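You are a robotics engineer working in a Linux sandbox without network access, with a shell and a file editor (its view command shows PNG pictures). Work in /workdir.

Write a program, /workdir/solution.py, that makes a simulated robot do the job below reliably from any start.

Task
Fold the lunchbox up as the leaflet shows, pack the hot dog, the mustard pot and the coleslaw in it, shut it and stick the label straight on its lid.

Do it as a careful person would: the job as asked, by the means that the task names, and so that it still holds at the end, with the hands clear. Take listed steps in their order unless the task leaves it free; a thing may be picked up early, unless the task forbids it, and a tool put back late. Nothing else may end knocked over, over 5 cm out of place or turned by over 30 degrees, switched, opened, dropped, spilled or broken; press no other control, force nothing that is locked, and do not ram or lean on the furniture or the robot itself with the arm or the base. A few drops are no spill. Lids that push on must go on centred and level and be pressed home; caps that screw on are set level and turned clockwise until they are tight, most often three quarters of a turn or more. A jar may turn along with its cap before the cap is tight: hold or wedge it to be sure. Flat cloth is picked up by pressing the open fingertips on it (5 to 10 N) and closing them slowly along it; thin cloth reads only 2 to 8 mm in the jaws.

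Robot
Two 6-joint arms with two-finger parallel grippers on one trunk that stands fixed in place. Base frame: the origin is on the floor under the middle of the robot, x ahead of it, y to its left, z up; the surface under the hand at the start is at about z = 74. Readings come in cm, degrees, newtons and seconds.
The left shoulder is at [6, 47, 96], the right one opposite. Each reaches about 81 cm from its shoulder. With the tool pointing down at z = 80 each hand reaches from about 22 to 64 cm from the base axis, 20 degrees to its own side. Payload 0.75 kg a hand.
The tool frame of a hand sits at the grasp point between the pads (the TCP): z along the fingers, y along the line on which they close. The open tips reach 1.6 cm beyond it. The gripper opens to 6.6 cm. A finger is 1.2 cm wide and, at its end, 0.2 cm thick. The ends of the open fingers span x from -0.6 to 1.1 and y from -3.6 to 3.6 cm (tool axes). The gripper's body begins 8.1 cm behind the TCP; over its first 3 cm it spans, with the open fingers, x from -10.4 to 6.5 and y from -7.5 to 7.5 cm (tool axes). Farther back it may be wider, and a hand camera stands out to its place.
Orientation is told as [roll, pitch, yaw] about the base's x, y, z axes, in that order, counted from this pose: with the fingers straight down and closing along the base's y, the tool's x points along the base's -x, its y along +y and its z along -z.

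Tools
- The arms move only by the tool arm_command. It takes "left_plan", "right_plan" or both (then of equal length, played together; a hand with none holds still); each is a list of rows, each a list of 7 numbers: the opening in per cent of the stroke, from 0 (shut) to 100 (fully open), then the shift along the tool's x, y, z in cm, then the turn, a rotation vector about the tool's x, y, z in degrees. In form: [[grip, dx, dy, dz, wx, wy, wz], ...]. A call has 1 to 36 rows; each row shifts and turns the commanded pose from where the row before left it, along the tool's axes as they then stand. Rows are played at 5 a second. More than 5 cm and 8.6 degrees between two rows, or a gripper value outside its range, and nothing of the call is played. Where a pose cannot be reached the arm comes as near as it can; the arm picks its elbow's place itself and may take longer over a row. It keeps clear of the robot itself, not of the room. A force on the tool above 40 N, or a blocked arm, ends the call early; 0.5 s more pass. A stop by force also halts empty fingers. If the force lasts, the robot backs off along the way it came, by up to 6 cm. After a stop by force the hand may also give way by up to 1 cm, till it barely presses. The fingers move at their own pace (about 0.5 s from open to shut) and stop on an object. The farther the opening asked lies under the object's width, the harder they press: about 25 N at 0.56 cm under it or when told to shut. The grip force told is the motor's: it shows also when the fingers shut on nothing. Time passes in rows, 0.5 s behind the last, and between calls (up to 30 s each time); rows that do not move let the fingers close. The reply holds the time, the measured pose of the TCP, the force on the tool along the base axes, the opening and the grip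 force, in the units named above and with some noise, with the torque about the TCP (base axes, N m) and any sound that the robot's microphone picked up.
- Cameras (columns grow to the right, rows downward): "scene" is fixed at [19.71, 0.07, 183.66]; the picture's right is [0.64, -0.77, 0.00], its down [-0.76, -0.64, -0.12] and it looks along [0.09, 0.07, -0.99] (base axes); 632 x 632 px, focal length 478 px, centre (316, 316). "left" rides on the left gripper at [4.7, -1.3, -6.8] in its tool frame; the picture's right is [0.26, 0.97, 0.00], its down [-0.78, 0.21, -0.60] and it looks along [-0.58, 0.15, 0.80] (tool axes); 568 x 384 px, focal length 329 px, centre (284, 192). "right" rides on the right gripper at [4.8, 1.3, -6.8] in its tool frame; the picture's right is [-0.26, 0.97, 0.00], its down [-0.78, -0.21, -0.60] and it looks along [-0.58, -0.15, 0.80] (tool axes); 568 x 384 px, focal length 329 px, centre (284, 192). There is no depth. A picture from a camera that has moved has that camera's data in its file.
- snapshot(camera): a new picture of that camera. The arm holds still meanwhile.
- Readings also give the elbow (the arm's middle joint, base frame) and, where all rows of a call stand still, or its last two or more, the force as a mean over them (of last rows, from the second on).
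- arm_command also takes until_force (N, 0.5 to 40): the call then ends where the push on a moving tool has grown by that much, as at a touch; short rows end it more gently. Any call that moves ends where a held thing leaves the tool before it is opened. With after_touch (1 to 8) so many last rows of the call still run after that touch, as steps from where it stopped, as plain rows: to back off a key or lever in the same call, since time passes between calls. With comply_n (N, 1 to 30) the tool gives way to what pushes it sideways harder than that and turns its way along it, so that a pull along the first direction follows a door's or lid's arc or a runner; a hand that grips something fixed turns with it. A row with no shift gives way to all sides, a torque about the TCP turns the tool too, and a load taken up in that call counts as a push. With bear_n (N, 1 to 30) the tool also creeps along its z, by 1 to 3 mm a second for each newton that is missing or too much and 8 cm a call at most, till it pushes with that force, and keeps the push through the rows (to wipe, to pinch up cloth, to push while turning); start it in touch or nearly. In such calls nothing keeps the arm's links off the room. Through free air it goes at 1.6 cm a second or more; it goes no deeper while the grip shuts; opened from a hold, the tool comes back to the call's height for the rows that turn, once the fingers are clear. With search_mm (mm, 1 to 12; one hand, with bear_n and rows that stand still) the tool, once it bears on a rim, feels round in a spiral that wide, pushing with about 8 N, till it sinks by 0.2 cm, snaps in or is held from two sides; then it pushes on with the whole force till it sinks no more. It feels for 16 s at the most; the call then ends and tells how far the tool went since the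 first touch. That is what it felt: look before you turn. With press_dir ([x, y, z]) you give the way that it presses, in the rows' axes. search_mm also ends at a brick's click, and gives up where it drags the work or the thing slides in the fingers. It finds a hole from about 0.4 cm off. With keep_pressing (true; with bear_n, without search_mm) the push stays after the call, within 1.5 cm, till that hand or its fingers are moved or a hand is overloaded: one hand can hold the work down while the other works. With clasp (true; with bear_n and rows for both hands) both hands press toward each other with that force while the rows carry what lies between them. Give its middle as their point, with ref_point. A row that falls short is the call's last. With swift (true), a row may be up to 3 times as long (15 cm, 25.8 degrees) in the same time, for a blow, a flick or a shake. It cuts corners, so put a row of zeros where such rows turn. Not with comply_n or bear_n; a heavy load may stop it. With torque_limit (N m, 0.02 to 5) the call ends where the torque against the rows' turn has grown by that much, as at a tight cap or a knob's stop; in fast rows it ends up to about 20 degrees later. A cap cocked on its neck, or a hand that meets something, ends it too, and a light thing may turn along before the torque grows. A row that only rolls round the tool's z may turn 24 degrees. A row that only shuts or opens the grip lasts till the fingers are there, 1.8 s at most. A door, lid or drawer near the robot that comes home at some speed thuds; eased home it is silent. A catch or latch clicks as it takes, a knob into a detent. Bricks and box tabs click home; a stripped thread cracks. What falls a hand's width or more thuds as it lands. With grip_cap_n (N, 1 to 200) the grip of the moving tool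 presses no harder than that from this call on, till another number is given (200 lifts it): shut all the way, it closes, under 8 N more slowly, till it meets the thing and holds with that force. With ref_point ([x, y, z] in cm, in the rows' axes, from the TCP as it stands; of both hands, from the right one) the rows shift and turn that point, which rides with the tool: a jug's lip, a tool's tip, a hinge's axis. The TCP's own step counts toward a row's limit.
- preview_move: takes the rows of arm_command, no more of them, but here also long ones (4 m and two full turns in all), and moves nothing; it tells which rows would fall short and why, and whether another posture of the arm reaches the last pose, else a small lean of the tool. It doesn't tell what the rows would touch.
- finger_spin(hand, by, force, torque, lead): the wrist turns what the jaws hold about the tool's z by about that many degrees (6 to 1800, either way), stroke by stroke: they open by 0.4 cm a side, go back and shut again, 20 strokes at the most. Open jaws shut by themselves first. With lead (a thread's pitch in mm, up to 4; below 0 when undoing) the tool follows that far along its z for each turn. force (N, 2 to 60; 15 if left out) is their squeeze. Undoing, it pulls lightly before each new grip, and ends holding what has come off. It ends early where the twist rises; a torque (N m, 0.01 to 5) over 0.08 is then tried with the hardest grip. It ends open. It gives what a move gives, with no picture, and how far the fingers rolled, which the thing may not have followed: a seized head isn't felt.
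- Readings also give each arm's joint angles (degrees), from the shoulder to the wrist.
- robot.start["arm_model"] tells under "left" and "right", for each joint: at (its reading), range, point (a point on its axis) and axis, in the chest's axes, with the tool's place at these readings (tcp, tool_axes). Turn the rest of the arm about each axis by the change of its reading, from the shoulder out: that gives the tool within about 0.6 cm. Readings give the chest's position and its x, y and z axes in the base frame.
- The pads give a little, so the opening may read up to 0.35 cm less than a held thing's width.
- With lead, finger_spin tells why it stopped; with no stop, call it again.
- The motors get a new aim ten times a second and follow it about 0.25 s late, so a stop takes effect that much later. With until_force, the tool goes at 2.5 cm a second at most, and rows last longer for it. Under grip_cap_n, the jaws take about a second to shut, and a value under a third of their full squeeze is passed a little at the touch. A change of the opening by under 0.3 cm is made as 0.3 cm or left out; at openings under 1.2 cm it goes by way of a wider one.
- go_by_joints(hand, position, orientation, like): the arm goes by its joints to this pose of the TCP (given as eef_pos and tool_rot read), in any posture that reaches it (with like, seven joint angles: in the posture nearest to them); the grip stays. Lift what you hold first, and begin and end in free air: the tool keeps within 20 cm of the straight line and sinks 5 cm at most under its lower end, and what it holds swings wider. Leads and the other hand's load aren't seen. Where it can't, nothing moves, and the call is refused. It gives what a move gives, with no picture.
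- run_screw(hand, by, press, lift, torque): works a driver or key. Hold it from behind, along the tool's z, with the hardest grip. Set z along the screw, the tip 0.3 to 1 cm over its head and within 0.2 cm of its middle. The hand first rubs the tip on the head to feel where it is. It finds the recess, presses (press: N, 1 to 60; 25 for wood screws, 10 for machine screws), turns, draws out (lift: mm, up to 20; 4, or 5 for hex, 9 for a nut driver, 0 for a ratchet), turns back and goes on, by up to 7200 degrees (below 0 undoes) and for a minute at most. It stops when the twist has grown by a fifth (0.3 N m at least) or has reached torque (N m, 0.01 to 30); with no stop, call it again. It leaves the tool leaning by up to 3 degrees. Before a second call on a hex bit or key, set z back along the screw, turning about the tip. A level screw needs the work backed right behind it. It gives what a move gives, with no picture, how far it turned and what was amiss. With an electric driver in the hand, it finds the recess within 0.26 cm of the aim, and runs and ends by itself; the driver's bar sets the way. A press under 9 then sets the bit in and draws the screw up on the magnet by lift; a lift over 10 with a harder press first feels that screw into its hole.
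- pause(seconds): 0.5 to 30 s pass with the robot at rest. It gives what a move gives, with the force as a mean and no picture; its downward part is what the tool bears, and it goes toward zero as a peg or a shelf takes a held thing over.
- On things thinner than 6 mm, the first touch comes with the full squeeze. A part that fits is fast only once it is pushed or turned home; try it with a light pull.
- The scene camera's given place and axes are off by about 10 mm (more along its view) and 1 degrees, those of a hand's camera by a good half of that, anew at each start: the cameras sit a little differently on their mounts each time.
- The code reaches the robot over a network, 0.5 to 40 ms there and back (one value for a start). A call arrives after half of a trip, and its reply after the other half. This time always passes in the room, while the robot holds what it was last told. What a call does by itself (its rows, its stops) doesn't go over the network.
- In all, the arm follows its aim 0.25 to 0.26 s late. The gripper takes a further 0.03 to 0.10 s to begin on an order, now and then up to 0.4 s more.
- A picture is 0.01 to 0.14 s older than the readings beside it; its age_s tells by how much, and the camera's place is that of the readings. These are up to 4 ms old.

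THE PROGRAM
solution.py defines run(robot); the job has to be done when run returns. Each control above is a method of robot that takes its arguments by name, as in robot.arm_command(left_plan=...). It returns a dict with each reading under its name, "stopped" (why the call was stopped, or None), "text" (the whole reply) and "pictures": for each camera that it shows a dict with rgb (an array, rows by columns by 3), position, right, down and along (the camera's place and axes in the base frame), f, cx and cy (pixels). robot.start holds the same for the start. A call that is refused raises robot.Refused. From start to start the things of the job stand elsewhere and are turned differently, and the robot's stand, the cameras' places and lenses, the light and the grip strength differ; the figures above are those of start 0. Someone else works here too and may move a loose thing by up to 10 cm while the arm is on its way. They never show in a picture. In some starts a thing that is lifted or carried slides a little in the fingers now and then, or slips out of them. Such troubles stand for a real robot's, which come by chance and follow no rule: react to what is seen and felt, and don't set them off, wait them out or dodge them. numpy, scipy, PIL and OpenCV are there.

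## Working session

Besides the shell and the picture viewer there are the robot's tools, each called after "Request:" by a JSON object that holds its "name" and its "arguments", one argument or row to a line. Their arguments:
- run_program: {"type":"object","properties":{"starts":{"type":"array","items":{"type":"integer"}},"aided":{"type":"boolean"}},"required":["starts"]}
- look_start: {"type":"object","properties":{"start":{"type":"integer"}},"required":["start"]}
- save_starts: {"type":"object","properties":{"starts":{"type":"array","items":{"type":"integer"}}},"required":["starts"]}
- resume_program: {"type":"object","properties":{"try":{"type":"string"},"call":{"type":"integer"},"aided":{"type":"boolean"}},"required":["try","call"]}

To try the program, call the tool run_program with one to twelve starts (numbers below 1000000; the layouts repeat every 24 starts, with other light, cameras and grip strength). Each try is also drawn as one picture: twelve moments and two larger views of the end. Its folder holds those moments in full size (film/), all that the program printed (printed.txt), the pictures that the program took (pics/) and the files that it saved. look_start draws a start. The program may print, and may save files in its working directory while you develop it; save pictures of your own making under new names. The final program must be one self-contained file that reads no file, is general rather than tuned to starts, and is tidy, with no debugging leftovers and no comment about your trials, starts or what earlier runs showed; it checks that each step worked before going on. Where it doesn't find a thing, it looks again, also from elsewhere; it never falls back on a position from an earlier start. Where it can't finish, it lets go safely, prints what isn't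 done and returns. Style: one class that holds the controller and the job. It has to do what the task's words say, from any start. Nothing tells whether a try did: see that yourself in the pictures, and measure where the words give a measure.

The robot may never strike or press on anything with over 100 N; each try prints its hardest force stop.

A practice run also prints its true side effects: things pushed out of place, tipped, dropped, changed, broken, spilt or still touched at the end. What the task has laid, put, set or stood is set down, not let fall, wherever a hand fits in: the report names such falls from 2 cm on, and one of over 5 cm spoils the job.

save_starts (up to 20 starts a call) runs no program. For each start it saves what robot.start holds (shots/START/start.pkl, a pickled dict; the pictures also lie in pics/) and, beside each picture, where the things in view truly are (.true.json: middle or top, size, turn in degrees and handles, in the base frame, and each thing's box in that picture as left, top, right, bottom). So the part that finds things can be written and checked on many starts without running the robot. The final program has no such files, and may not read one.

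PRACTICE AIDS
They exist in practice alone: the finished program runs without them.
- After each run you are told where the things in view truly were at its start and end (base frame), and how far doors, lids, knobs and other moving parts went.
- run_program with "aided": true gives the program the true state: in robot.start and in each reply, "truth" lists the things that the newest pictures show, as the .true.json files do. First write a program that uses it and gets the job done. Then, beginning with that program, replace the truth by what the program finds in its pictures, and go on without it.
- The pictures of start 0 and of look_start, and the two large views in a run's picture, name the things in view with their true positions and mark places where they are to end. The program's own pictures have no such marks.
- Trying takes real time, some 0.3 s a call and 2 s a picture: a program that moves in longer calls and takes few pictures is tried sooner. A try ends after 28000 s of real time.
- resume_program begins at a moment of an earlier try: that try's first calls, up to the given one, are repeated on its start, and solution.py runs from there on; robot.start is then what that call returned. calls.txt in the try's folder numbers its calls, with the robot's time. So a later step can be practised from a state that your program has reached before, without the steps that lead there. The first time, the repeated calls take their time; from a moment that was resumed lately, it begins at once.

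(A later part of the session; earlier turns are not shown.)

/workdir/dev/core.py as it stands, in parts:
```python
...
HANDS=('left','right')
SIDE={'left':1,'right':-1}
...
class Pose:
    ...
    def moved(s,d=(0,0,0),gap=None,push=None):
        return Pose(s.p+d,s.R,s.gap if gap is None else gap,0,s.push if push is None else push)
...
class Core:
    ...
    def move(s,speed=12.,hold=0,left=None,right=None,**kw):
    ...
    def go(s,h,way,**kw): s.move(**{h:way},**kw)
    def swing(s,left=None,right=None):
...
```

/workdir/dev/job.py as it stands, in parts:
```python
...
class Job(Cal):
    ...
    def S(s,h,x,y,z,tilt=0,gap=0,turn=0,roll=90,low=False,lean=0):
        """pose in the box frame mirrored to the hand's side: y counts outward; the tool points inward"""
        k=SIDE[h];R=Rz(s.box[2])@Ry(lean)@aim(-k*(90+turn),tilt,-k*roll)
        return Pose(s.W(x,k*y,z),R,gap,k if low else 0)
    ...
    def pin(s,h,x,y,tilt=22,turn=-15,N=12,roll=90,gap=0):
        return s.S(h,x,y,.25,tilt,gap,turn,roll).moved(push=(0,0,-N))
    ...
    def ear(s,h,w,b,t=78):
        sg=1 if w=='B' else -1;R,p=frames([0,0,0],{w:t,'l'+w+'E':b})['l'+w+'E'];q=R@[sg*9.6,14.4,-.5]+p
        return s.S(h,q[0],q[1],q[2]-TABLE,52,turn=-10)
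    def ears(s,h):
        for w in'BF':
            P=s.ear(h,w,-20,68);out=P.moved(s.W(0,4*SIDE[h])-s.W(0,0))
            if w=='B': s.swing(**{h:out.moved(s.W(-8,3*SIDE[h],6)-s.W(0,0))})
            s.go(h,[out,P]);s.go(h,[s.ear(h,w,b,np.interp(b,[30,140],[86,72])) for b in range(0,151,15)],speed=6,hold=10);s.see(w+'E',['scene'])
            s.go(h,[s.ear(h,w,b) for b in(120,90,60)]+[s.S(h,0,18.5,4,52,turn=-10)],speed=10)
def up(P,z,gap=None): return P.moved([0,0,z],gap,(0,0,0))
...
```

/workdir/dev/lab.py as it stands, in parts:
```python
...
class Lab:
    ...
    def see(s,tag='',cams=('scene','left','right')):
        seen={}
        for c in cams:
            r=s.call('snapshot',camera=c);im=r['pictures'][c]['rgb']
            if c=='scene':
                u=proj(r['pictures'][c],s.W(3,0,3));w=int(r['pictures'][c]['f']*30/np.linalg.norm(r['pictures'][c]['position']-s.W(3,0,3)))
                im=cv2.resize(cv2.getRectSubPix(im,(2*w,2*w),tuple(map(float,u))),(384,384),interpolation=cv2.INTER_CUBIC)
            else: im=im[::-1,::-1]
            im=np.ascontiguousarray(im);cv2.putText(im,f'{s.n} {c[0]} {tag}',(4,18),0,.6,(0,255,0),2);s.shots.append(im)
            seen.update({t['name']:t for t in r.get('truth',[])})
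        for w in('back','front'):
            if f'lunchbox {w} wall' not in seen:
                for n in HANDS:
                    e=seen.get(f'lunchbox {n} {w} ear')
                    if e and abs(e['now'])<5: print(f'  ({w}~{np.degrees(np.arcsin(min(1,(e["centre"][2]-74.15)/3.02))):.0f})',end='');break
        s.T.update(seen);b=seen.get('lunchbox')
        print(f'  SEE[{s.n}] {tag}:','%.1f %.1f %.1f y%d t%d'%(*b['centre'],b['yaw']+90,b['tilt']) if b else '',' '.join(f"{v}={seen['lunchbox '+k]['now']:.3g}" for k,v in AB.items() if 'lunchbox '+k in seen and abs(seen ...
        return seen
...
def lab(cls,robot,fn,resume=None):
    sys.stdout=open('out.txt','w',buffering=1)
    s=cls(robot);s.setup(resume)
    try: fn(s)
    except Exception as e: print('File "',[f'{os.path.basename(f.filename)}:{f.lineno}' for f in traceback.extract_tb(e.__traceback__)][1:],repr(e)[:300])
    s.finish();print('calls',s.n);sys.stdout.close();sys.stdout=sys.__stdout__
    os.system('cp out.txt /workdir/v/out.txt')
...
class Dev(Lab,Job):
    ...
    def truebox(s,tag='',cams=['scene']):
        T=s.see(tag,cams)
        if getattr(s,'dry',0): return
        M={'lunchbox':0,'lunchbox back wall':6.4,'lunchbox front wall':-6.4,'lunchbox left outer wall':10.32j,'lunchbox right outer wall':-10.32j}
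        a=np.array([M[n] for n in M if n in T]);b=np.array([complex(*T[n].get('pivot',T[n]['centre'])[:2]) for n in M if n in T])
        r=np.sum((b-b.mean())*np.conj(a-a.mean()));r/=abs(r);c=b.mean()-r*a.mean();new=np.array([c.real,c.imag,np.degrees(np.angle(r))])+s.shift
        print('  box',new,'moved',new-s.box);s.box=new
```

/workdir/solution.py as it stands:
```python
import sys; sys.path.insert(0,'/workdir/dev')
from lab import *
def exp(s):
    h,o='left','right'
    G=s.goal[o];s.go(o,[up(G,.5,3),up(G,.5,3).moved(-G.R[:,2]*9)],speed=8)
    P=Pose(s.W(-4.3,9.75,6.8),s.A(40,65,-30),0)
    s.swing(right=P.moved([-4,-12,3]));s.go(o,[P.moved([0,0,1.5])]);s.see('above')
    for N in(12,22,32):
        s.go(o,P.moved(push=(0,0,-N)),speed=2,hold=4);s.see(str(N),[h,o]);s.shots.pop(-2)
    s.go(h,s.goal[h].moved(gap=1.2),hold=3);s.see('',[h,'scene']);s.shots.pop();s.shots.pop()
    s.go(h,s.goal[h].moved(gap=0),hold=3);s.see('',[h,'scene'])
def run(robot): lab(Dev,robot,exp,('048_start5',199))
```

```bash
cd /workdir; cat v/out.txt
```

```text
[200] 366.2 R(-6.4 -11.7 9.2) e(-1 -1 -1) F(9 12 -5) g3.0
[201] 371.2 R(-7.2 -2.7 9.6) e(-1 -2 -2) F(1 3 3) g0.0
  CLEAR[202] L-R/d405/f+1=0.3 L-R/d405/f-1=0.9 L-R/f+1/f-1=0.9 L-R/f-1/f-1=0.9 L-R/f+1/f+1=1.0 L-R/f-1/f+1=1.0 L-R/d405/rail=1.3 L-R/rail/f-1=1.4
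[202] 372.9 R(-4.5 9.6 8.1) e(-2 -1 -2) F(-6 -16 5) g0.0
  SEE[205] above: 43.2 5.8 74.1 y-5 t0 F=90.9 B=82.8 lBE=90 lO=90.4 lT=59 lI=120 lW=6.3
  CLEAR[206] L-R/d405/f+1=0.6 L-R/d405/f-1=1.0 L-R/f+1/f-1=1.0 L-R/f-1/f-1=1.0 L-R/f-1/f+1=1.1 L-R/f+1/f+1=1.2 L-R/d405/rail=1.4
[206] 375.2 R(-4.5 9.7 6.6) e(-2 -1 -2) F(-6 -18 19) g0.0
  SEE[208] 12: 43.1 5.9 74.2 y-5 t0 F=90.9 B=82.8 lBE=90 lO=90.4 lT=59.7 lI=120 lW=6.3
  CLEAR[209] L-R/d405/f+1=1.3 L-R/f+1/f-1=1.3 L-R/f-1/f-1=1.3 L-R/d405/f-1=1.4 L-R/f+1/f+1=1.5 L-R/f-1/f+1=1.5
[209] 377.1 R(-4.5 9.8 6.6) e(-2 0 -2) F(-4 -12 28) g0.0
  SEE[211] 22: 43.1 5.9 74.3 y-5 t1 F=91 B=82.8 lO=90.4 lT=60 lI=120 lW=6.3
  CLEAR[212] L-R/d405/f+1=1.3 L-R/f+1/f-1=1.3 L-R/f-1/f-1=1.3 L-R/d405/f-1=1.4 L-R/f+1/f+1=1.5 L-R/f-1/f+1=1.5
[212] 378.9 R(-4.4 9.8 6.6) e(-1 0 -2) F(-4 -8 38) g0.0
  SEE[214] 32: 43.1 5.9 74.2 y-6 t0 F=91.1 B=82.9 lO=90.4 lT=59.8 lI=120 lW=6.3
  CLEAR[215] L-R/d405/f+1=1.3 L-R/d405/f-1=1.4 L-R/f+1/f-1=1.4 L-R/f-1/f-1=1.5
[215] 380.8 L(-0.7 10.3 3.0) e(3 3 -0) F(-4 3 0) g1.2
  SEE[217] : 43.1 6.0 74.2 y-5 t0 F=91.4 B=82.7 lO=90.3 lT=55 lI=120 lW=6.3
  CLEAR[218] L-R/d405/f+1=1.3 L-R/f+1/f-1=1.3 L-R/f-1/f-1=1.3 L-R/d405/f-1=1.4 L-R/f+1/f+1=1.5 L-R/f-1/f+1=1.5
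[218] 382.4 L(-0.7 10.5 3.0) e(3 5 -0) F(-6 4 0) g0.8
  SEE[220] : 43.1 6.0 74.2 y-5 t0 F=91.4 B=82.8 lO=90.4 lT=58.2 lI=121 lW=6.2
calls 220
```

View /workdir/v/see.png

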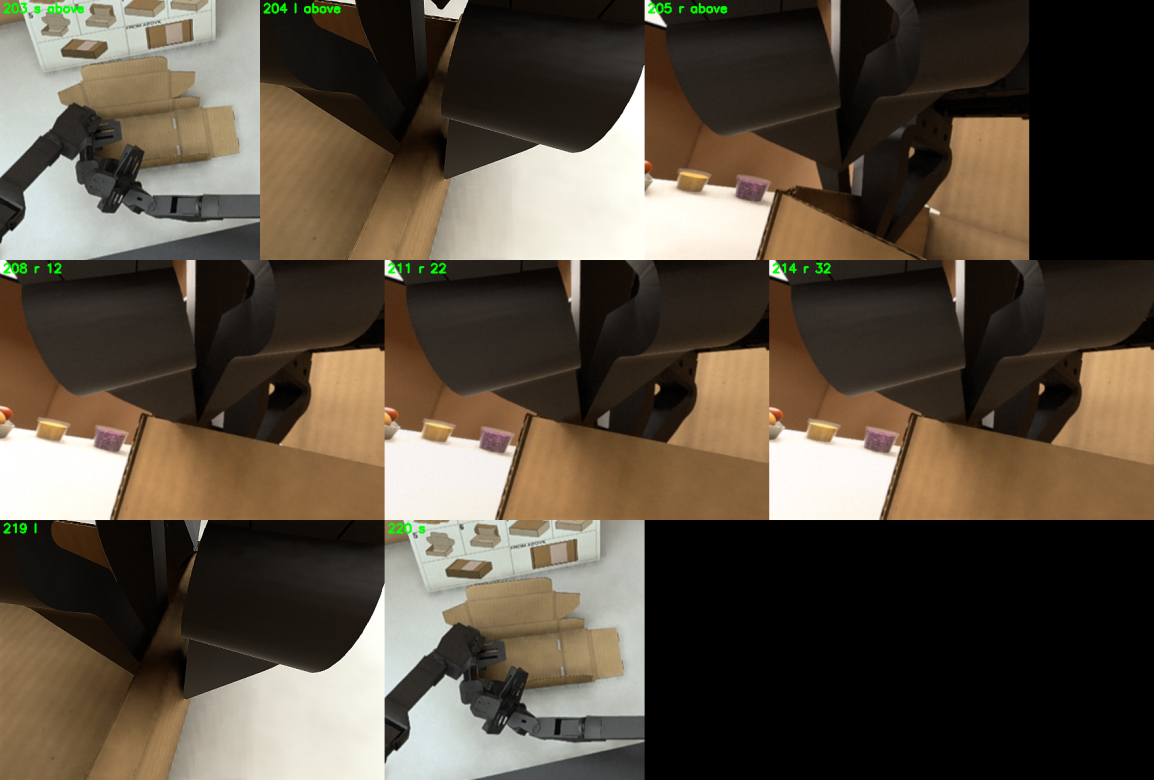

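```bash
cd /workdir; grep -l rwing runs/05*/solution.py; f=$(grep -l rwing runs/05*/solution.py|tail -1); cat $f; cat $(dirname $f)/out.txt
```

```text
runs/050_start5/solution.py
import sys; sys.path.insert(0,'/workdir/dev')
from lab import *
def exp(s):
    h,o='left','right';X=-1
    def at(y,z,gap,tilt=0,finger=-1):
        P=s.S(h,X,y,z,tilt,roll=-90);return Pose(P.p,P.R,gap,-SIDE[h]*finger)
    s.go(h,at(10.1,2.7,0,0,0),grip_cap_n=5,hold=2)
    G=s.goal[o];s.go(o,[up(G,.3),up(G,.3,4),up(G,8,4).moved([-2,-4,0])]);s.see('',[h])
    w=lambda t,d=1.:s.rwing(t,0,d,STROKE,1)
    print(w(90).tip(1)-s.W(6.4,-10),w(90).tip(-1)-s.W(6.4,-10),w(90).R[:,0])
    s.swing(right=w(70,10));s.go(o,w(70));s.see('',['scene',o])
    for t in(85,87,89,91,93,95):
        s.go(o,w(t),speed=4,hold=3);s.see('',[h]);s.shots.pop()
    for k,cap in enumerate((8,12,200)):
        P=s.pose(h);g=P.gap;z=P.p[2]-TABLE
        s.go(h,[at(10.1,max(z-1.0,.6),0,0,0)],speed=2,hold=8,grip_cap_n=cap);s.see('',[h]);s.shots.pop()
    s.go(o,[w(70),w(70,10)])
    s.go(h,[at(10,z,3,0,0),at(10,12,3,0,0)],speed=6,grip_cap_n=200);s.see('free',['scene',h,o])
def run(robot): lab(Dev,robot,exp,('048_start5',199))
[200] 365.2 L(-0.8 10.2 3.0) e(2 1 3) F(-1 1 9) g0.9
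[201] 367.4 R(-8.4 -12.3 8.3) e(-1 -0 -1) F(8 10 -5) g4.0
  SEE[202] : 43.0 5.7 74.1 y-5 t0 F=90.9 B=82.6 lBE=90 lO=90.4 lT=59.8 lI=120 lW=6.3
[ 0.23 -0.22 13.96] [-6.54  0.41 13.96] [-0.01 -0.09  1.  ]
[203] 375.3 R(0.9 -15.3 12.8) e(-3 -2 -2) F(-0 0 4) g6.6
[204] 377.7 R(8.6 -19.4 15.8) e(-2 -2 -1) F(-0 0 4) g6.6
[205] 379.1 R(8.0 -10.3 14.1) e(-2 -1 -1) F(-11 -6 6) g6.6
  SEE[207] : 43.0 5.7 74.1 y-5 t0 F=90.9 B=82.9 lFE=90 lBE=90 lO=90.4 lT=60.7 lI=119 lW=6.3
[208] 381.3 R(4.5 -10.3 14.1) e(-0 -1 -1) F(12 6 -10) g6.6
  SEE[209] : 42.9 5.7 74.2 y-6 t0 F=90.9 B=82.9 Lid=2.1 lFE=90 lO=90.4 lT=60.7 lI=119 lW=6.2
[210] 382.7 R(3.9 -10.4 14.2) e(-1 -2 1) F(10 5 -10) g6.6
  SEE[211] : 42.7 5.7 74.3 y-7 t1 F=90.9 B=82.9 Lid=3.3 lFE=90 lO=90.4 lT=60.7 lI=119 lW=6.2
[212] 384.1 R(3.6 -10.4 14.1) e(1 -2 1) F(10 5 -9) g6.6
  SEE[213] : 42.6 5.6 74.3 y-7 t1 F=90.8 B=83 Lid=4.9 lFE=90 lO=90.4 lT=60.8 lI=119 lW=6.2
[214] 385.5 R(3.2 -10.4 14.0) e(2 -2 1) F(12 4 -11) g6.6
  SEE[215] : 42.6 5.7 74.3 y-8 t1 F=90.8 B=83 Lid=6.3 lFE=90 lO=90.4 lT=60.8 lI=119 lW=6.2
[216] 386.9 R(2.8 -10.5 13.9) e(3 -3 1) F(11 4 -9) g6.6
  SEE[217] : 42.4 5.7 74.3 y-8 t1 F=90.8 B=83.1 Lid=6.8 lFE=90 lO=90.4 lT=60.8 lI=119 lW=6.2
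[218] 388.2 R(2.5 -10.6 13.8) e(4 -4 1) F(11 4 -9) g6.6
  SEE[219] : 42.3 5.7 74.3 y-9 t1 F=90.8 B=83.1 Lid=7.7 lFE=90 lO=90.4 lT=60.8 lI=119 lW=6.2 rW=1.8
[220] 391.0 L(-0.7 10.1 2.4) e(3 0 6) F(-1 2 13) g0.9
  SEE[221] : 42.2 5.7 74.3 y-9 t1 F=90.8 B=83.3 Lid=7.7 lFE=90 lO=90.4 lT=60.9 lI=119 lW=6.2 rW=1.8
[222] 393.4 L(-0.7 10.1 2.4) e(3 -0 9) F(-6 4 18) g0.9
  SEE[223] : 42.2 5.7 74.3 y-10 t1 F=90.8 B=83.4 Lid=7.7 lFE=90 lO=90.4 lT=61.1 lI=118 lW=6.2 rW=1.8
[224] 395.8 L(-0.7 10.0 2.4) e(3 -1 10) F(-2 2 21) g0.9
  SEE[225] : 42.2 5.6 74.3 y-10 t1 F=90.8 B=83.5 Lid=7.7 lFE=90 lO=90.4 lT=61.1 lI=118 lW=6.2 rW=1.8
[226] 398.4 R(8.6 -19.3 15.9) e(-2 -1 -1) F(12 3 -8) g6.6
[227] 401.0 L(-0.8 10.1 12.0) e(2 1 -0) F(-2 2 -7) g3.0
  SEE[230] free: 40.6 7.5 81.9 y-10 t39 F=83.3 B=83.3 lFE=89.3 lBE=89.3 lO=88.6 lT=46.4 lI=107 lW=6.2
calls 230
```

```bash
cd /workdir; grep -n "SEE\|box" runs/037_start5/out.txt | tail -4; cat > solution.py <<'E'
import sys; sys.path.insert(0,'/workdir/dev')
from lab import *
def exp(s):
    h,o='right','left'
    s.move(right=up(s.goal[h],10),left=up(s.goal[o],8));s.swing(right=s.S(h,-3,22,10,52,turn=-10));s.truebox()
    P=s.pin(o,-1,6.5,25,turn=-15,roll=-100,N=22);s.swing(left=up(P,10));s.go(o,up(P,1));s.go(o,P,speed=4)
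    s.ears(h);s.shots=s.shots[-1:]
    at=lambda z,g:s.S(h,0,8.8,z,60,g,roll=0)
    s.go(h,up(s.goal[h],6));s.swing(right=at(10,6.6).moved([0,-7,0]));s.truebox('',['scene',h]);s.shots.pop(-2);s.go(h,at(8,6.6));s.see('',['scene',h,o]);s.shots.pop(-3)
    for z,g in((6.3,6.6),(5.7,5),(5.2,3.5),(4.8,2),(4.9,2.4)):
        s.go(h,at(z,g),speed=.8);s.see('',['scene',h]);s.shots.pop(-2)
        if g in(5,3.5,2): s.shots.pop()
def run(robot): lab(Dev,robot,exp,('037_start5',131))
E
python3 dev/dry.py 5
```

```text
13:  SEE[124] BE: 41.9 6.0 74.1 y0 t0 F=83.9 B=68.9 lBE=148
17:  SEE[128] FE: 41.9 6.0 74.1 y0 t0 F=71.4 B=68.7 lFE=155 lBE=80.8
19:  SEE[131] ears: 41.9 6.0 74.1 y0 t0 F=71.4 B=68.7 lFE=85.1 lBE=80.8
20:  box [41.87  6.31  0.47] moved [ 0.21  0.01 -1.18]
  CLEAR[145] right/rail/feeder=0.6
dry ok, 57 s, calls 171
```

Request:
{"name": "resume_program", "arguments": {
  "try": "037_start5",
  "call": 131,
  "aided": true
}}

```text
start 5: the program ran to its end; ended at 321 s after 40 calls; force stops 0; side effects: lunch box is still touched; lunch box right front ear is still touched; lunch box left front ear is still touched; lunch box right back ear is still touched; picture: runs/056_start5/film.png
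truly, at the start (base frame, cm): lunchbox middle [28.4, 3.4, 74.1], turned -85.0 degrees; hot dog middle [28.0, 33.9, 75.8], turned -180.0 degrees; lunchbox inside top [28.8, 3.4, 74.3], turned -85.0 degrees; mustard pot middle [44.0, 47.1, 75.3], turned 131.0 degrees; coleslaw middle [42.8, 35.3, 75.7], turned 57.0 degrees; label middle [31.0, -33.8, 81.5], turned -111.0 degrees; lunchbox right outer wall middle [29.6, -10.1, 74.1], turned to 0.0 degrees (shut 90.0, open 0.0); lunchbox front wall middle [18.9, 2.6, 74.1], turned to 0.0 degrees (shut 90.0, open 0.0); lunchbox back wall middle [37.9, 4.2, 74.1], turned to -0.0 degrees (shut 90.0, open 0.0); lunchbox right wall top middle [29.9, -13.5, 74.1], turned to 0.0 degrees (shut 90.0, open 0.0); lunchbox right front ear middle [20.1, -10.2, 74.1], turned to -0.0 degrees (shut 90.0, open 0.0); lunchbox right back ear middle [38.9, -8.6, 74.1], turned to 0.0 degrees (shut 90.0, open 0.0); lunchbox left inner wall middle [26.6, 23.7, 74.1], turned to 0.0 degrees (shut 90.0, open 0.0); lunchbox right inner wall middle [30.2, -16.9, 74.1], turned to 0.0 degrees (shut 90.0, open 0.0); lunchbox left back ear middle [36.7, 17.0, 74.1], turned to 0.0 degrees (shut 90.0, open 0.0); lunchbox left wall top middle [26.9, 20.3, 74.1], turned to 0.0 degrees (shut 90.0, open 0.0)
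truly, at the end (base frame, cm): lunchbox middle [41.6, 5.3, 74.1], turned -90.0 degrees; hot dog middle [30.2, 44.8, 75.8], turned -180.0 degrees; lunchbox inside top [42.0, 5.3, 74.3], turned -90.0 degrees; mustard pot middle [44.0, 47.1, 75.3], turned 131.0 degrees; coleslaw middle [52.2, 44.5, 75.7], turned 58.0 degrees; label middle [31.0, -33.8, 81.5], turned -111.0 degrees; lunchbox right front ear middle [37.6, -4.8, 77.5], turned to 86.4 degrees (shut 90.0, open 0.0); lunchbox right back ear middle [45.8, -5.0, 77.7], turned to 83.4 degrees (shut 90.0, open 0.0); lunchbox left front ear middle [37.0, 17.0, 77.4], turned to 53.0 degrees (shut 90.0, open 0.0); lunchbox left outer wall middle [41.6, 18.8, 74.2], turned to 0.1 degrees (shut 90.0, open 0.0); lunchbox left back ear middle [45.8, 15.8, 77.7], turned to 80.7 degrees (shut 90.0, open 0.0); lunchbox right outer wall middle [41.6, -8.2, 74.2], turned to 0.0 degrees (shut 90.0, open 0.0); lunchbox front wall middle [34.8, 5.3, 77.2], turned to 82.6 degrees (shut 90.0, open 0.0); lunchbox right wall top middle [41.6, -11.6, 74.2], turned to 0.8 degrees (shut 90.0, open 0.0); lunchbox left wall top middle [41.5, 22.3, 74.2], turned to 0.0 degrees (shut 90.0, open 0.0); lunchbox right lid wing middle [50.7, -6.2, 86.5], turned to -1.4 degrees (shut 90.0, open 0.0)
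truly, parts that move: lunchbox right outer wall turns from 90 (shut) to 0 (open) degrees: 0 at the start, -0.1 to 2.5 on the way, 0 at the end; lunchbox front wall turns from 90 (shut) to 0 (open) degrees: 0 at the start, 0 to 141.5 on the way, 82.6 at the end; lunchbox back wall turns from 90 (shut) to 0 (open) degrees: -0 at the start, -0 to 82.1 on the way, 70.7 at the end; lunchbox right wall top turns from 90 (shut) to 0 (open) degrees: 0 at the start, 0 to 1.1 on the way, 0.8 at the end; lunchbox right front ear turns from 90 (shut) to 0 (open) degrees: -0 at the start, -13.9 to 152 on the way, 86.4 at the end; lunchbox right back ear turns from 90 (shut) to 0 (open) degrees: 0 at the start, -5.7 to 148.8 on the way, 83.4 at the end; lunchbox left inner wall turns from 90 (shut) to 0 (open) degrees: 0 at the start, 0 to 0 on the way, -0 at the end; lunchbox right inner wall turns from 90 (shut) to 0 (open) degrees: 0 at the start, 0 to 0 on the way, 0 at the end
```

```bash
cd /workdir; cat v/out.txt
```

```text
[132] 263.7 L(-0.4 18.5 12.1) e(2 -0 1) F(-3 -1 -7) g0.0 R(-1.0 -6.3 10.2) e(-1 0 -0) F(-1 -2 -6) g0.0
[133] 271.4 R(-3.4 -20.2 9.8) e(-1 -1 -1) F(9 5 -7) g0.0
[134] 272.8 R(-3.1 -22.1 10.0) e(-1 -1 -0) F(10 4 -7) g0.0
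  (front~71)  SEE[135] : 41.4 5.5 74.1 y0 t0 lFE=85.1 lBE=80.7
  box [41.39  5.77  0.43] moved [-0.49 -0.54 -0.05]
[136] 280.6 L(-1.1 7.7 9.9) e(0 -2 -0) F(-7 6 1) g0.0
[137] 281.8 L(-0.8 6.3 10.2) e(2 -2 -0) F(-9 8 1) g0.0
[138] 283.1 L(-1.2 6.2 1.2) e(-2 -3 -0) F(2 -2 4) g0.0
[139] 284.6 L(-1.3 6.4 0.3) e(-3 -1 0) F(-6 9 31) g0.0
[140] 285.8 R(1.3 -21.0 8.4) e(-2 -0 0) F(-9 -3 3) g0.0
[141] 287.7 R(9.5 -14.1 2.3) e(0 -2 -1) F(-11 -7 5) g0.0
[142] 293.1 R(4.9 -6.5 3.8) e(0 -0 -2) F(-7 -8 5) g0.0
  SEE[143] BE: 41.5 5.4 74.1 y0 t0 F=71.6 B=69.2 lBE=80.7 rBE=149
[144] 295.7 R(-0.0 -18.5 4.0) e(-0 0 -0) F(9 6 -8) g0.0
  CLEAR[145] right/rail/feeder=0.0
[145] 297.4 R(-9.5 -14.1 2.2) e(-1 -1 -2) F(-6 -6 5) g0.0
[146] 302.8 R(-4.7 -6.4 3.9) e(2 -0 -1) F(-4 -7 6) g0.0
  SEE[147] FE: 41.5 5.4 74.1 y0 t0 F=72.4 B=69.1 lBE=80.7 rFE=152 rBE=81.4
[148] 305.4 R(0.1 -18.5 4.2) e(1 -0 2) F(-6 -3 2) g0.0
[149] 306.5 R(0.1 -18.7 9.8) e(1 -2 -2) F(8 3 -6) g0.0
[150] 311.3 R(-0.0 -15.9 9.9) e(0 -1 -1) F(-10 -5 5) g6.6
  SEE[152] : 41.6 5.4 74.1 y0 t0 F=72.4 B=69.1 lFE=61.1 lBE=80.7 rFE=83.4 rBE=81.4
  box [41.53  5.63  0.47] moved [ 0.15 -0.14  0.05]
[153] 312.5 R(-0.1 -8.9 8.0) e(-1 -1 -0) F(-8 -7 4) g6.6
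  SEE[156] : 41.6 5.4 74.1 y0 t0 F=72.4 lFE=61.1 lBE=80.7 rFE=83.4 rBE=81.4
[157] 315.4 R(0.1 -8.6 6.6) e(1 2 3) F(-7 -6 7) g6.6
  SEE[159] : 41.6 5.3 74.1 y0 t0 F=73.3 B=69.1 lFE=60.5 lBE=80.7 rFE=85.2 rBE=81.4
[160] 317.1 R(0.1 -8.5 6.3) e(1 3 6) F(-8 -6 9) g5.0
  SEE[162] : 41.6 5.3 74.1 y0 t0 F=77.2 B=70.7 lFE=57.7 lBE=80.7 rFE=86.4 rBE=83
[163] 318.5 R(0.0 -8.4 6.0) e(0 4 8) F(-10 -7 9) g3.5
  SEE[165] : 41.6 5.3 74.1 y0 t0 F=81.1 lFE=54.5 lBE=80.7 rFE=86.1 rBE=82.9
[166] 319.7 R(-0.0 -8.4 5.5) e(-0 4 7) F(-10 -6 10) g1.9
  SEE[168] : 41.6 5.3 74.1 y0 t0 F=84.8 lFE=49.6 lBE=80.7 rFE=86.1 rBE=83
[169] 320.6 R(-0.0 -8.4 5.7) e(-0 4 8) F(4 2 -3) g2.3
  SEE[171] : 41.6 5.3 74.1 y0 t0 F=82.6 lFE=53 lBE=80.7 rFE=86.4 rBE=83.4
calls 171
```

View /workdir/v/see.png

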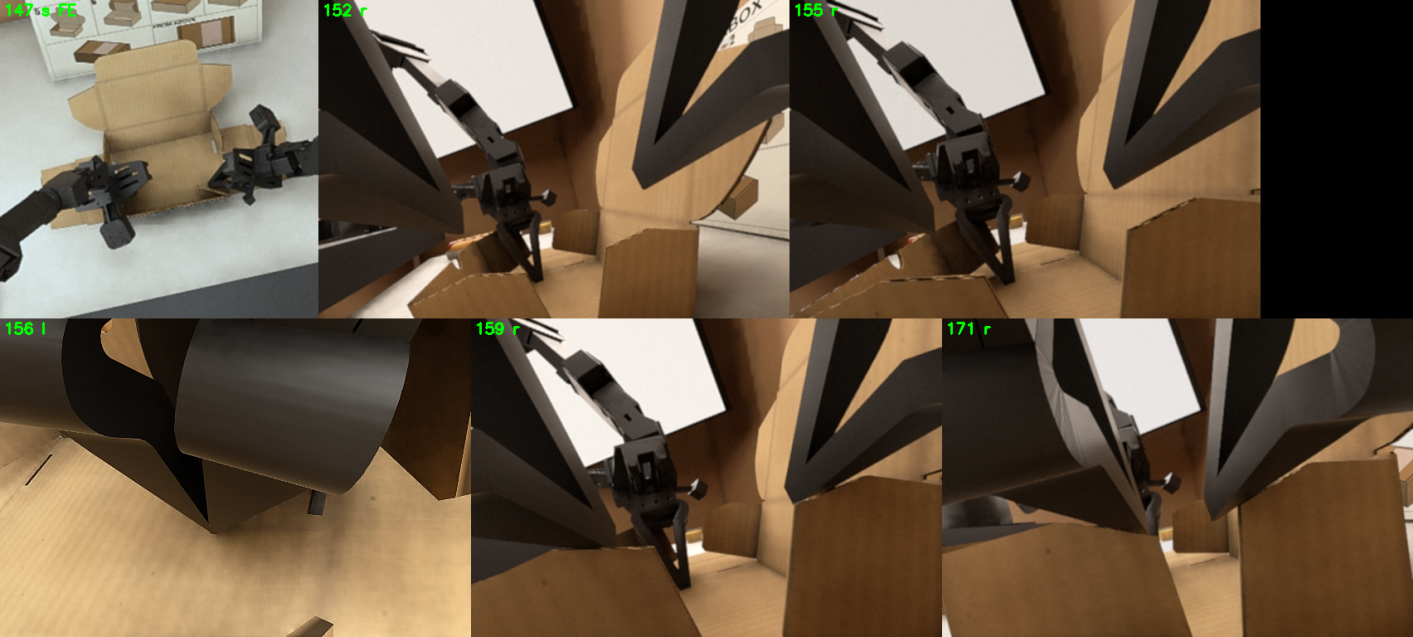

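```bash
cd /workdir; python3 - <<'E'
s=open('dev/lab.py').read()
a=s.index("        for w in('back','front'):");b=s.index("        s.T.update(seen)")
s=s[:a]+'''        for w in('back','front'):
            if f'lunchbox {w} wall' not in seen:
                for n in HANDS:
                    e=seen.get(f'lunchbox {n} {w} ear')
                    if e: print(f'  ({w}~{np.degrees(np.arctan2(abs(e["axis"][2]),SIDE[n]*(np.array(e["axis"])@Rz(s.box[2]))[0])):.0f})',end='');break
'''+s[b:]
open('dev/lab.py','w').write(s)
E
cat > solution.py <<'E'
import sys; sys.path.insert(0,'/workdir/dev')
from lab import *
def exp(s):
    h,o='right','left'
    at=lambda z,g,N=0:s.S(h,0,8.8,z,60,g,roll=0).moved(push=(0,0,-N))
    s.go(o,[up(s.goal[o],.5),up(s.goal[o],.5).moved([0,-3,0]),up(s.goal[o],10).moved([0,-3,0])])
    s.swing(left=s.S(o,-3,19,9,52,turn=-10));s.go(o,[s.ear(o,'F',30,82)]);s.go(o,[s.ear(o,'F',b,82) for b in(60,90,115,90,60)]+[s.S(o,0,18.5,4,52,turn=-10)],speed=8);s.see('',['scene',h]);s.shots=[]
    s.go(h,[at(7,2.4),at(7,6.6)],speed=4,hold=2);s.see('',['scene',h]);s.shots=[]
    for z,g in((5.9,6.6),(5.4,5),(5.0,3.5),(4.8,2.5),(4.9,2.9)):
        s.go(h,at(z,g,14),speed=.8);s.see('',[h])
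        if g in(5,3.5,2.5): s.shots.pop()
    s.truebox()
def run(robot): lab(Dev,robot,exp,('056_start5',171))
E
python3 dev/dry.py 5
```

```text
dry ok, 24 s, calls 192
```

Request:
{"name": "resume_program", "arguments": {
  "try": "056_start5",
  "call": 171,
  "aided": true
}}

```text
start 5: the program ran to its end; ended at 347 s after 21 calls; force stops 0; side effects: lunch box right front ear is still touched; picture: runs/057_start5/film.png
truly, at the start (base frame, cm): lunchbox middle [28.4, 3.4, 74.1], turned -85.0 degrees; hot dog middle [28.0, 33.9, 75.8], turned -180.0 degrees; lunchbox inside top [28.8, 3.4, 74.3], turned -85.0 degrees; mustard pot middle [44.0, 47.1, 75.3], turned 131.0 degrees; coleslaw middle [42.8, 35.3, 75.7], turned 57.0 degrees; label middle [31.0, -33.8, 81.5], turned -111.0 degrees; lunchbox right outer wall middle [29.6, -10.1, 74.1], turned to 0.0 degrees (shut 90.0, open 0.0); lunchbox front wall middle [18.9, 2.6, 74.1], turned to 0.0 degrees (shut 90.0, open 0.0); lunchbox back wall middle [37.9, 4.2, 74.1], turned to -0.0 degrees (shut 90.0, open 0.0); lunchbox right wall top middle [29.9, -13.5, 74.1], turned to 0.0 degrees (shut 90.0, open 0.0); lunchbox right front ear middle [20.1, -10.2, 74.1], turned to -0.0 degrees (shut 90.0, open 0.0); lunchbox right back ear middle [38.9, -8.6, 74.1], turned to 0.0 degrees (shut 90.0, open 0.0); lunchbox left inner wall middle [26.6, 23.7, 74.1], turned to 0.0 degrees (shut 90.0, open 0.0); lunchbox right inner wall middle [30.2, -16.9, 74.1], turned to 0.0 degrees (shut 90.0, open 0.0); lunchbox left back ear middle [36.7, 17.0, 74.1], turned to 0.0 degrees (shut 90.0, open 0.0); lunchbox left wall top middle [26.9, 20.3, 74.1], turned to 0.0 degrees (shut 90.0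, open 0.0)
truly, at the end (base frame, cm): lunchbox middle [42.6, 5.0, 74.2], turned -88.0 degrees; hot dog middle [30.2, 44.8, 75.8], turned -180.0 degrees; lunchbox inside top [43.0, 5.0, 74.4], turned -88.0 degrees; coleslaw middle [52.2, 44.5, 75.7], turned 58.0 degrees; label middle [31.0, -33.8, 81.5], turned -111.0 degrees; lunchbox right front ear middle [39.6, -5.2, 77.1], turned to 88.0 degrees (shut 90.0, open 0.0); lunchbox left inner wall middle [41.9, 25.4, 74.3], turned to -0.0 degrees (shut 90.0, open 0.0); lunchbox left wall top middle [42.0, 22.0, 74.3], turned to 0.0 degrees (shut 90.0, open 0.0); lunchbox right back ear middle [47.3, -5.3, 77.7], turned to 81.4 degrees (shut 90.0, open 0.0); lunchbox left outer wall middle [42.1, 18.5, 74.3], turned to -0.0 degrees (shut 90.0, open 0.0); lunchbox right outer wall middle [43.1, -8.5, 74.1], turned to 0.4 degrees (shut 90.0, open 0.0); lunchbox left back ear middle [46.5, 15.6, 77.8], turned to 80.7 degrees (shut 90.0, open 0.0); lunchbox left front ear middle [38.8, 15.1, 77.2], turned to 85.1 degrees (shut 90.0, open 0.0); lunchbox front wall middle [36.3, 4.7, 77.3], turned to 92.1 degrees (shut 90.0, open 0.0); lunchbox right lid wing middle [52.2, -6.3, 86.5], turned to -1.4 degrees (shut 90.0, open 0.0); lunchbox right inner wall middle [43.4, -15.4, 74.2], turned to 0.0 degrees (shut 90.0, open 0.0)
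truly, parts that move: lunchbox right outer wall turns from 90 (shut) to 0 (open) degrees: 0 at the start, 0 to 0.4 on the way, 0.4 at the end; lunchbox front wall turns from 90 (shut) to 0 (open) degrees: 0 at the start, 0 to 92.1 on the way, 92.1 at the end; lunchbox back wall turns from 90 (shut) to 0 (open) degrees: -0 at the start, -0 to 80.4 on the way, 78.3 at the end; lunchbox right wall top turns from 90 (shut) to 0 (open) degrees: 0 at the start, 0 to 0.9 on the way, 0.8 at the end; lunchbox right front ear turns from 90 (shut) to 0 (open) degrees: -0 at the start, -0.7 to 152 on the way, 88 at the end; lunchbox right back ear turns from 90 (shut) to 0 (open) degrees: 0 at the start, -0.9 to 148.8 on the way, 81.4 at the end; lunchbox left inner wall turns from 90 (shut) to 0 (open) degrees: 0 at the start, 0 to 0 on the way, -0 at the end; lunchbox right inner wall turns from 90 (shut) to 0 (open) degrees: 0 at the start, 0 to 0 on the way, 0 at the end
```

```bash
cd /workdir; cat v/out.txt
```

```text
[172] 323.4 L(-1.1 3.5 10.3) e(1 -1 1) F(-2 0 -6) g0.0
[173] 331.2 L(-3.4 17.9 8.8) e(-1 -1 1) F(10 -3 -7) g0.0
[174] 332.5 L(-3.0 18.8 9.2) e(-0 -2 2) F(8 -2 -7) g0.0
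[175] 333.8 L(-5.2 14.1 3.6) e(-1 -0 0) F(-6 5 6) g0.0
[176] 337.4 L(-0.0 18.3 4.0) e(-0 -2 -0) F(-8 1 4) g0.0
  (back~77)  SEE[178] : 41.7 4.7 74.1 y2 t0 F=82.4 lFE=85.3 lBE=80.7 rFE=83.3 rBE=81.3
[179] 339.4 R(-0.3 -8.9 6.8) e(-3 -1 -2) F(8 6 -8) g6.6
  (back~77)  (front~83)  SEE[181] : 41.6 4.6 74.1 y2 t0 lFE=85.2 lBE=80.7 rFE=81.6 rBE=81.3
[182] 341.5 R(-0.1 -8.6 6.1) e(-1 2 2) F(-12 -9 22) g6.4
  (back~77)  (front~85)  SEE[183] : 41.7 4.7 74.1 y2 t0 lFE=85.2 lBE=80.7 rFE=88 rBE=86.2
[184] 342.9 R(-0.2 -8.6 5.8) e(-2 2 4) F(-12 -10 23) g4.9
  (back~84)  (front~92)  SEE[185] : 41.7 4.7 74.1 y2 t0 lFE=85.2 lBE=80.7 rFE=87.9 rBE=85.6
[186] 344.1 R(-0.2 -8.4 5.7) e(-2 4 7) F(-14 -11 26) g3.6
  (back~79)  SEE[187] : 42.2 4.9 74.1 y2 t0 F=92.1 lFE=85.1 lBE=80.7 rFE=87.9 rBE=81.4
[188] 345.2 R(-0.3 -8.3 5.8) e(-3 5 10) F(-12 -10 28) g2.6
  (back~78)  SEE[189] : 42.6 5.0 74.1 y2 t0 F=92.1 lFE=85.1 lBE=80.7 rFE=88 rBE=81.4
[190] 346.5 R(-0.2 -8.3 5.8) e(-2 5 9) F(-0 1 12) g2.9
  (back~78)  SEE[191] : 42.6 5.0 74.2 y2 t0 F=92.1 lFE=85.1 lBE=80.7 rFE=88 rBE=81.4
  (back~78)  SEE[192] : 42.6 5.0 74.2 y2 t0 F=92.1 lFE=85.1 lBE=80.7 rFE=88 rBE=81.4
  box [42.55  5.26  2.43] moved [ 1.02 -0.37  1.96]
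calls 192
```

```bash
cd /workdir; cat > solution.py <<'E'
import sys; sys.path.insert(0,'/workdir/dev')
from lab import *
def exp(s):
    h,o='right','left'
    s.go(h,[up(s.goal[h],3),up(s.goal[h],7).moved([-4,-8,0])]);s.truebox('',['scene',h]);s.shots=[]
    at=lambda z,g,N=0:s.S(h,.25,10,z,0,g,roll=-90,lean=-9).moved(push=(0,0,-N))
    s.swing(right=at(10,3).moved([-4,-2,0]));s.go(h,[at(8,3)]);s.go(h,[at(1.4,3)],speed=6);s.see('',[h,o])
    s.go(h,at(1.4,0),hold=2);s.see('',[h,o])
    for z,N in((.8,3),(.3,5),(.3,15)):
        s.go(h,at(z,0,N),speed=1,hold=1);s.see('',[h,o]);s.shots=s.shots[:4]
    s.truebox('',[h,o,'scene'])
def run(robot): lab(Dev,robot,exp,('057_start5',192))
E
python3 dev/dry.py 5
```

```text
dry ok, 15 s, calls 215
```

Request:
{"name": "resume_program", "arguments": {
  "try": "057_start5",
  "call": 192,
  "aided": true
}}

```text
start 5: the program ran to its end; ended at 363 s after 23 calls; force stops 0; side effects: lunch box is still touched; lunch box right front ear is still touched; lunch box right side is still touched; picture: runs/058_start5/film.png
truly, at the start (base frame, cm): lunchbox middle [28.4, 3.4, 74.1], turned -85.0 degrees; hot dog middle [28.0, 33.9, 75.8], turned -180.0 degrees; lunchbox inside top [28.8, 3.4, 74.3], turned -85.0 degrees; mustard pot middle [44.0, 47.1, 75.3], turned 131.0 degrees; coleslaw middle [42.8, 35.3, 75.7], turned 57.0 degrees; label middle [31.0, -33.8, 81.5], turned -111.0 degrees; lunchbox right outer wall middle [29.6, -10.1, 74.1], turned to 0.0 degrees (shut 90.0, open 0.0); lunchbox front wall middle [18.9, 2.6, 74.1], turned to 0.0 degrees (shut 90.0, open 0.0); lunchbox back wall middle [37.9, 4.2, 74.1], turned to -0.0 degrees (shut 90.0, open 0.0); lunchbox right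 wall top middle [29.9, -13.5, 74.1], turned to 0.0 degrees (shut 90.0, open 0.0); lunchbox right front ear middle [20.1, -10.2, 74.1], turned to -0.0 degrees (shut 90.0, open 0.0); lunchbox right back ear middle [38.9, -8.6, 74.1], turned to 0.0 degrees (shut 90.0, open 0.0); lunchbox left inner wall middle [26.6, 23.7, 74.1], turned to 0.0 degrees (shut 90.0, open 0.0); lunchbox right inner wall middle [30.2, -16.9, 74.1], turned to 0.0 degrees (shut 90.0, open 0.0); lunchbox left back ear middle [36.7, 17.0, 74.1], turned to 0.0 degrees (shut 90.0, open 0.0); lunchbox left wall top middle [26.9, 20.3, 74.1], turned to 0.0 degrees (shut 90.0, open 0.0)
truly, at the end (base frame, cm): lunchbox middle [42.1, 4.6, 74.2], turned -87.0 degrees; hot dog middle [30.2, 44.8, 75.8], turned -180.0 degrees; lunchbox inside top [42.5, 4.6, 74.3], turned -87.0 degrees; coleslaw middle [52.2, 44.5, 75.7], turned 58.0 degrees; label middle [31.0, -33.8, 81.5], turned -111.0 degrees; lunchbox right front ear middle [39.1, -5.8, 77.1], turned to 85.8 degrees (shut 90.0, open 0.0); lunchbox right outer wall middle [42.7, -8.9, 74.1], turned to 0.1 degrees (shut 90.0, open 0.0); lunchbox left inner wall middle [41.2, 25.0, 74.2], turned to -0.0 degrees (shut 90.0, open 0.0); lunchbox right back ear middle [46.9, -5.7, 77.7], turned to 81.4 degrees (shut 90.0, open 0.0); lunchbox left wall top middle [41.4, 21.5, 74.2], turned to 0.0 degrees (shut 90.0, open 0.0); lunchbox right wall top middle [42.9, -12.4, 74.2], turned to 0.8 degrees (shut 90.0, open 0.0); lunchbox left outer wall middle [41.5, 18.0, 74.2], turned to 0.0 degrees (shut 90.0, open 0.0); lunchbox right inner wall middle [43.0, -15.8, 74.2], turned to 0.0 degrees (shut 90.0, open 0.0); lunchbox left back ear middle [46.0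, 15.2, 77.8], turned to 80.6 degrees (shut 90.0, open 0.0); lunchbox left front ear middle [38.2, 14.6, 77.1], turned to 85.1 degrees (shut 90.0, open 0.0); lunchbox front wall middle [35.8, 4.3, 77.3], turned to 91.3 degrees (shut 90.0, open 0.0)
truly, parts that move: lunchbox right outer wall turns from 90 (shut) to 0 (open) degrees: 0 at the start, 0 to 0.6 on the way, 0.1 at the end; lunchbox front wall turns from 90 (shut) to 0 (open) degrees: 0 at the start, 0 to 92.1 on the way, 91.3 at the end; lunchbox back wall turns from 90 (shut) to 0 (open) degrees: -0 at the start, -0 to -0 on the way, -0 at the end; lunchbox right wall top turns from 90 (shut) to 0 (open) degrees: 0 at the start, 0 to 0.8 on the way, 0.8 at the end; lunchbox right front ear turns from 90 (shut) to 0 (open) degrees: -0 at the start, -0 to 88 on the way, 85.8 at the end; lunchbox right back ear turns from 90 (shut) to 0 (open) degrees: 0 at the start, 0 to 86.2 on the way, 81.4 at the end; lunchbox left inner wall turns from 90 (shut) to 0 (open) degrees: 0 at the start, 0 to 0 on the way, -0 at the end; lunchbox right inner wall turns from 90 (shut) to 0 (open) degrees: 0 at the start, 0 to 0 on the way, 0 at the end
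```

```bash
cd /workdir; cat v/out.txt
```

```text
[193] 348.8 R(-5.7 -16.2 11.7) e(-1 -0 -2) F(9 6 -6) g2.9
  (back~78)  (front~85)  SEE[195] : 42.2 4.6 74.1 y3 t0 lFE=85.1 lBE=80.7 rFE=83.4
  box [42.15  4.84  2.91] moved [-0.4  -0.42  0.48]
[196] 354.4 R(-4.0 -11.8 9.8) e(-1 -0 -2) F(-9 -13 0) g2.9
[197] 355.6 R(0.1 -10.2 7.9) e(-1 -2 -1) F(-11 -14 -0) g2.9
[198] 357.3 R(0.2 -10.2 1.2) e(-0 -2 -2) F(2 2 4) g2.9
  (back~78)  SEE[200] : 42.2 4.6 74.1 y3 t0 F=84.6 lFE=85.1 lBE=80.7 rFE=83.4 rBE=81.4
[201] 358.7 R(0.1 -10.3 1.0) e(-1 -3 -4) F(-7 -9 3) g0.2
  (back~77)  SEE[203] : 42.2 4.6 74.1 y3 t0 F=84.8 lFE=85.1 lBE=80.6 rFE=85.8 rBE=81.4
[204] 360.4 R(0.2 -10.3 0.4) e(-0 -3 -4) F(0 -0 8) g0.2
  (back~77)  SEE[206] : 42.1 4.5 74.1 y2 t0 F=90.9 lFE=85.1 lBE=80.6 rFE=85.8 rBE=81.4
[207] 361.8 R(0.2 -10.3 0.3) e(-0 -3 0) F(-3 -4 15) g0.2
  (back~77)  SEE[209] : 42.1 4.6 74.1 y3 t0 F=91.2 lFE=85.1 lBE=80.6 rFE=85.8 rBE=81.4
[210] 363.0 R(0.2 -10.3 0.3) e(-0 -3 0) F(-3 -3 25) g0.2
  (back~77)  SEE[212] : 42.1 4.6 74.2 y3 t0 F=91.3 lFE=85.1 lBE=80.6 rFE=85.8 rBE=81.4
  (back~77)  SEE[215] : 42.1 4.6 74.2 y3 t0 F=91.3 lFE=85.1 lBE=80.6 rFE=85.8 rBE=81.4
  box [42.08  4.84  2.62] moved [-0.08  0.   -0.29]
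calls 215
```

View /workdir/v/see.png

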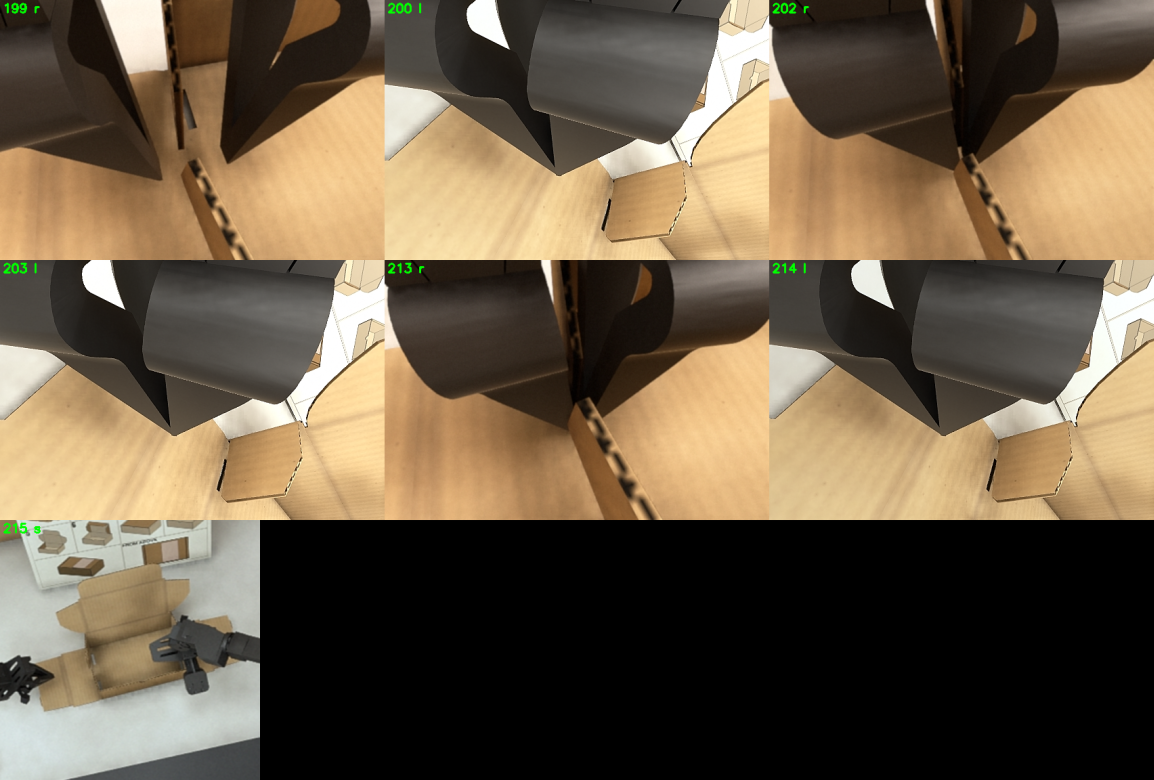

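```bash
cd /workdir; cat >> dev/job.py <<'E'
def _hold_ear(s,h,w,z=1.5,N=20):
    at=lambda z,g,N=0:s.S(h,2.2 if w=='B' else -1.2,9.9,z,0,g,roll=-90,lean=-22).moved(push=(0,0,-N))
    s.go(h,[up(s.goal[h],.3,3),at(z,3)],speed=4);s.go(h,at(z,0),hold=2);s.go(h,[at(.3,0,5),at(.3,0,N)],speed=1.5)
Job.hold_ear=_hold_ear
E
cat > solution.py <<'E'
import sys; sys.path.insert(0,'/workdir/dev')
from lab import *
def exp(s):
    h,o='left','right'
    s.hold_ear(o,'B',1.8);s.truebox('',['scene',o]);s.shots=[]
    s.side(h)
def run(robot): lab(Dev,robot,exp,('058_start5',215))
E
python3 dev/dry.py 5
```

```text
dry ok, 30 s, calls 238
```

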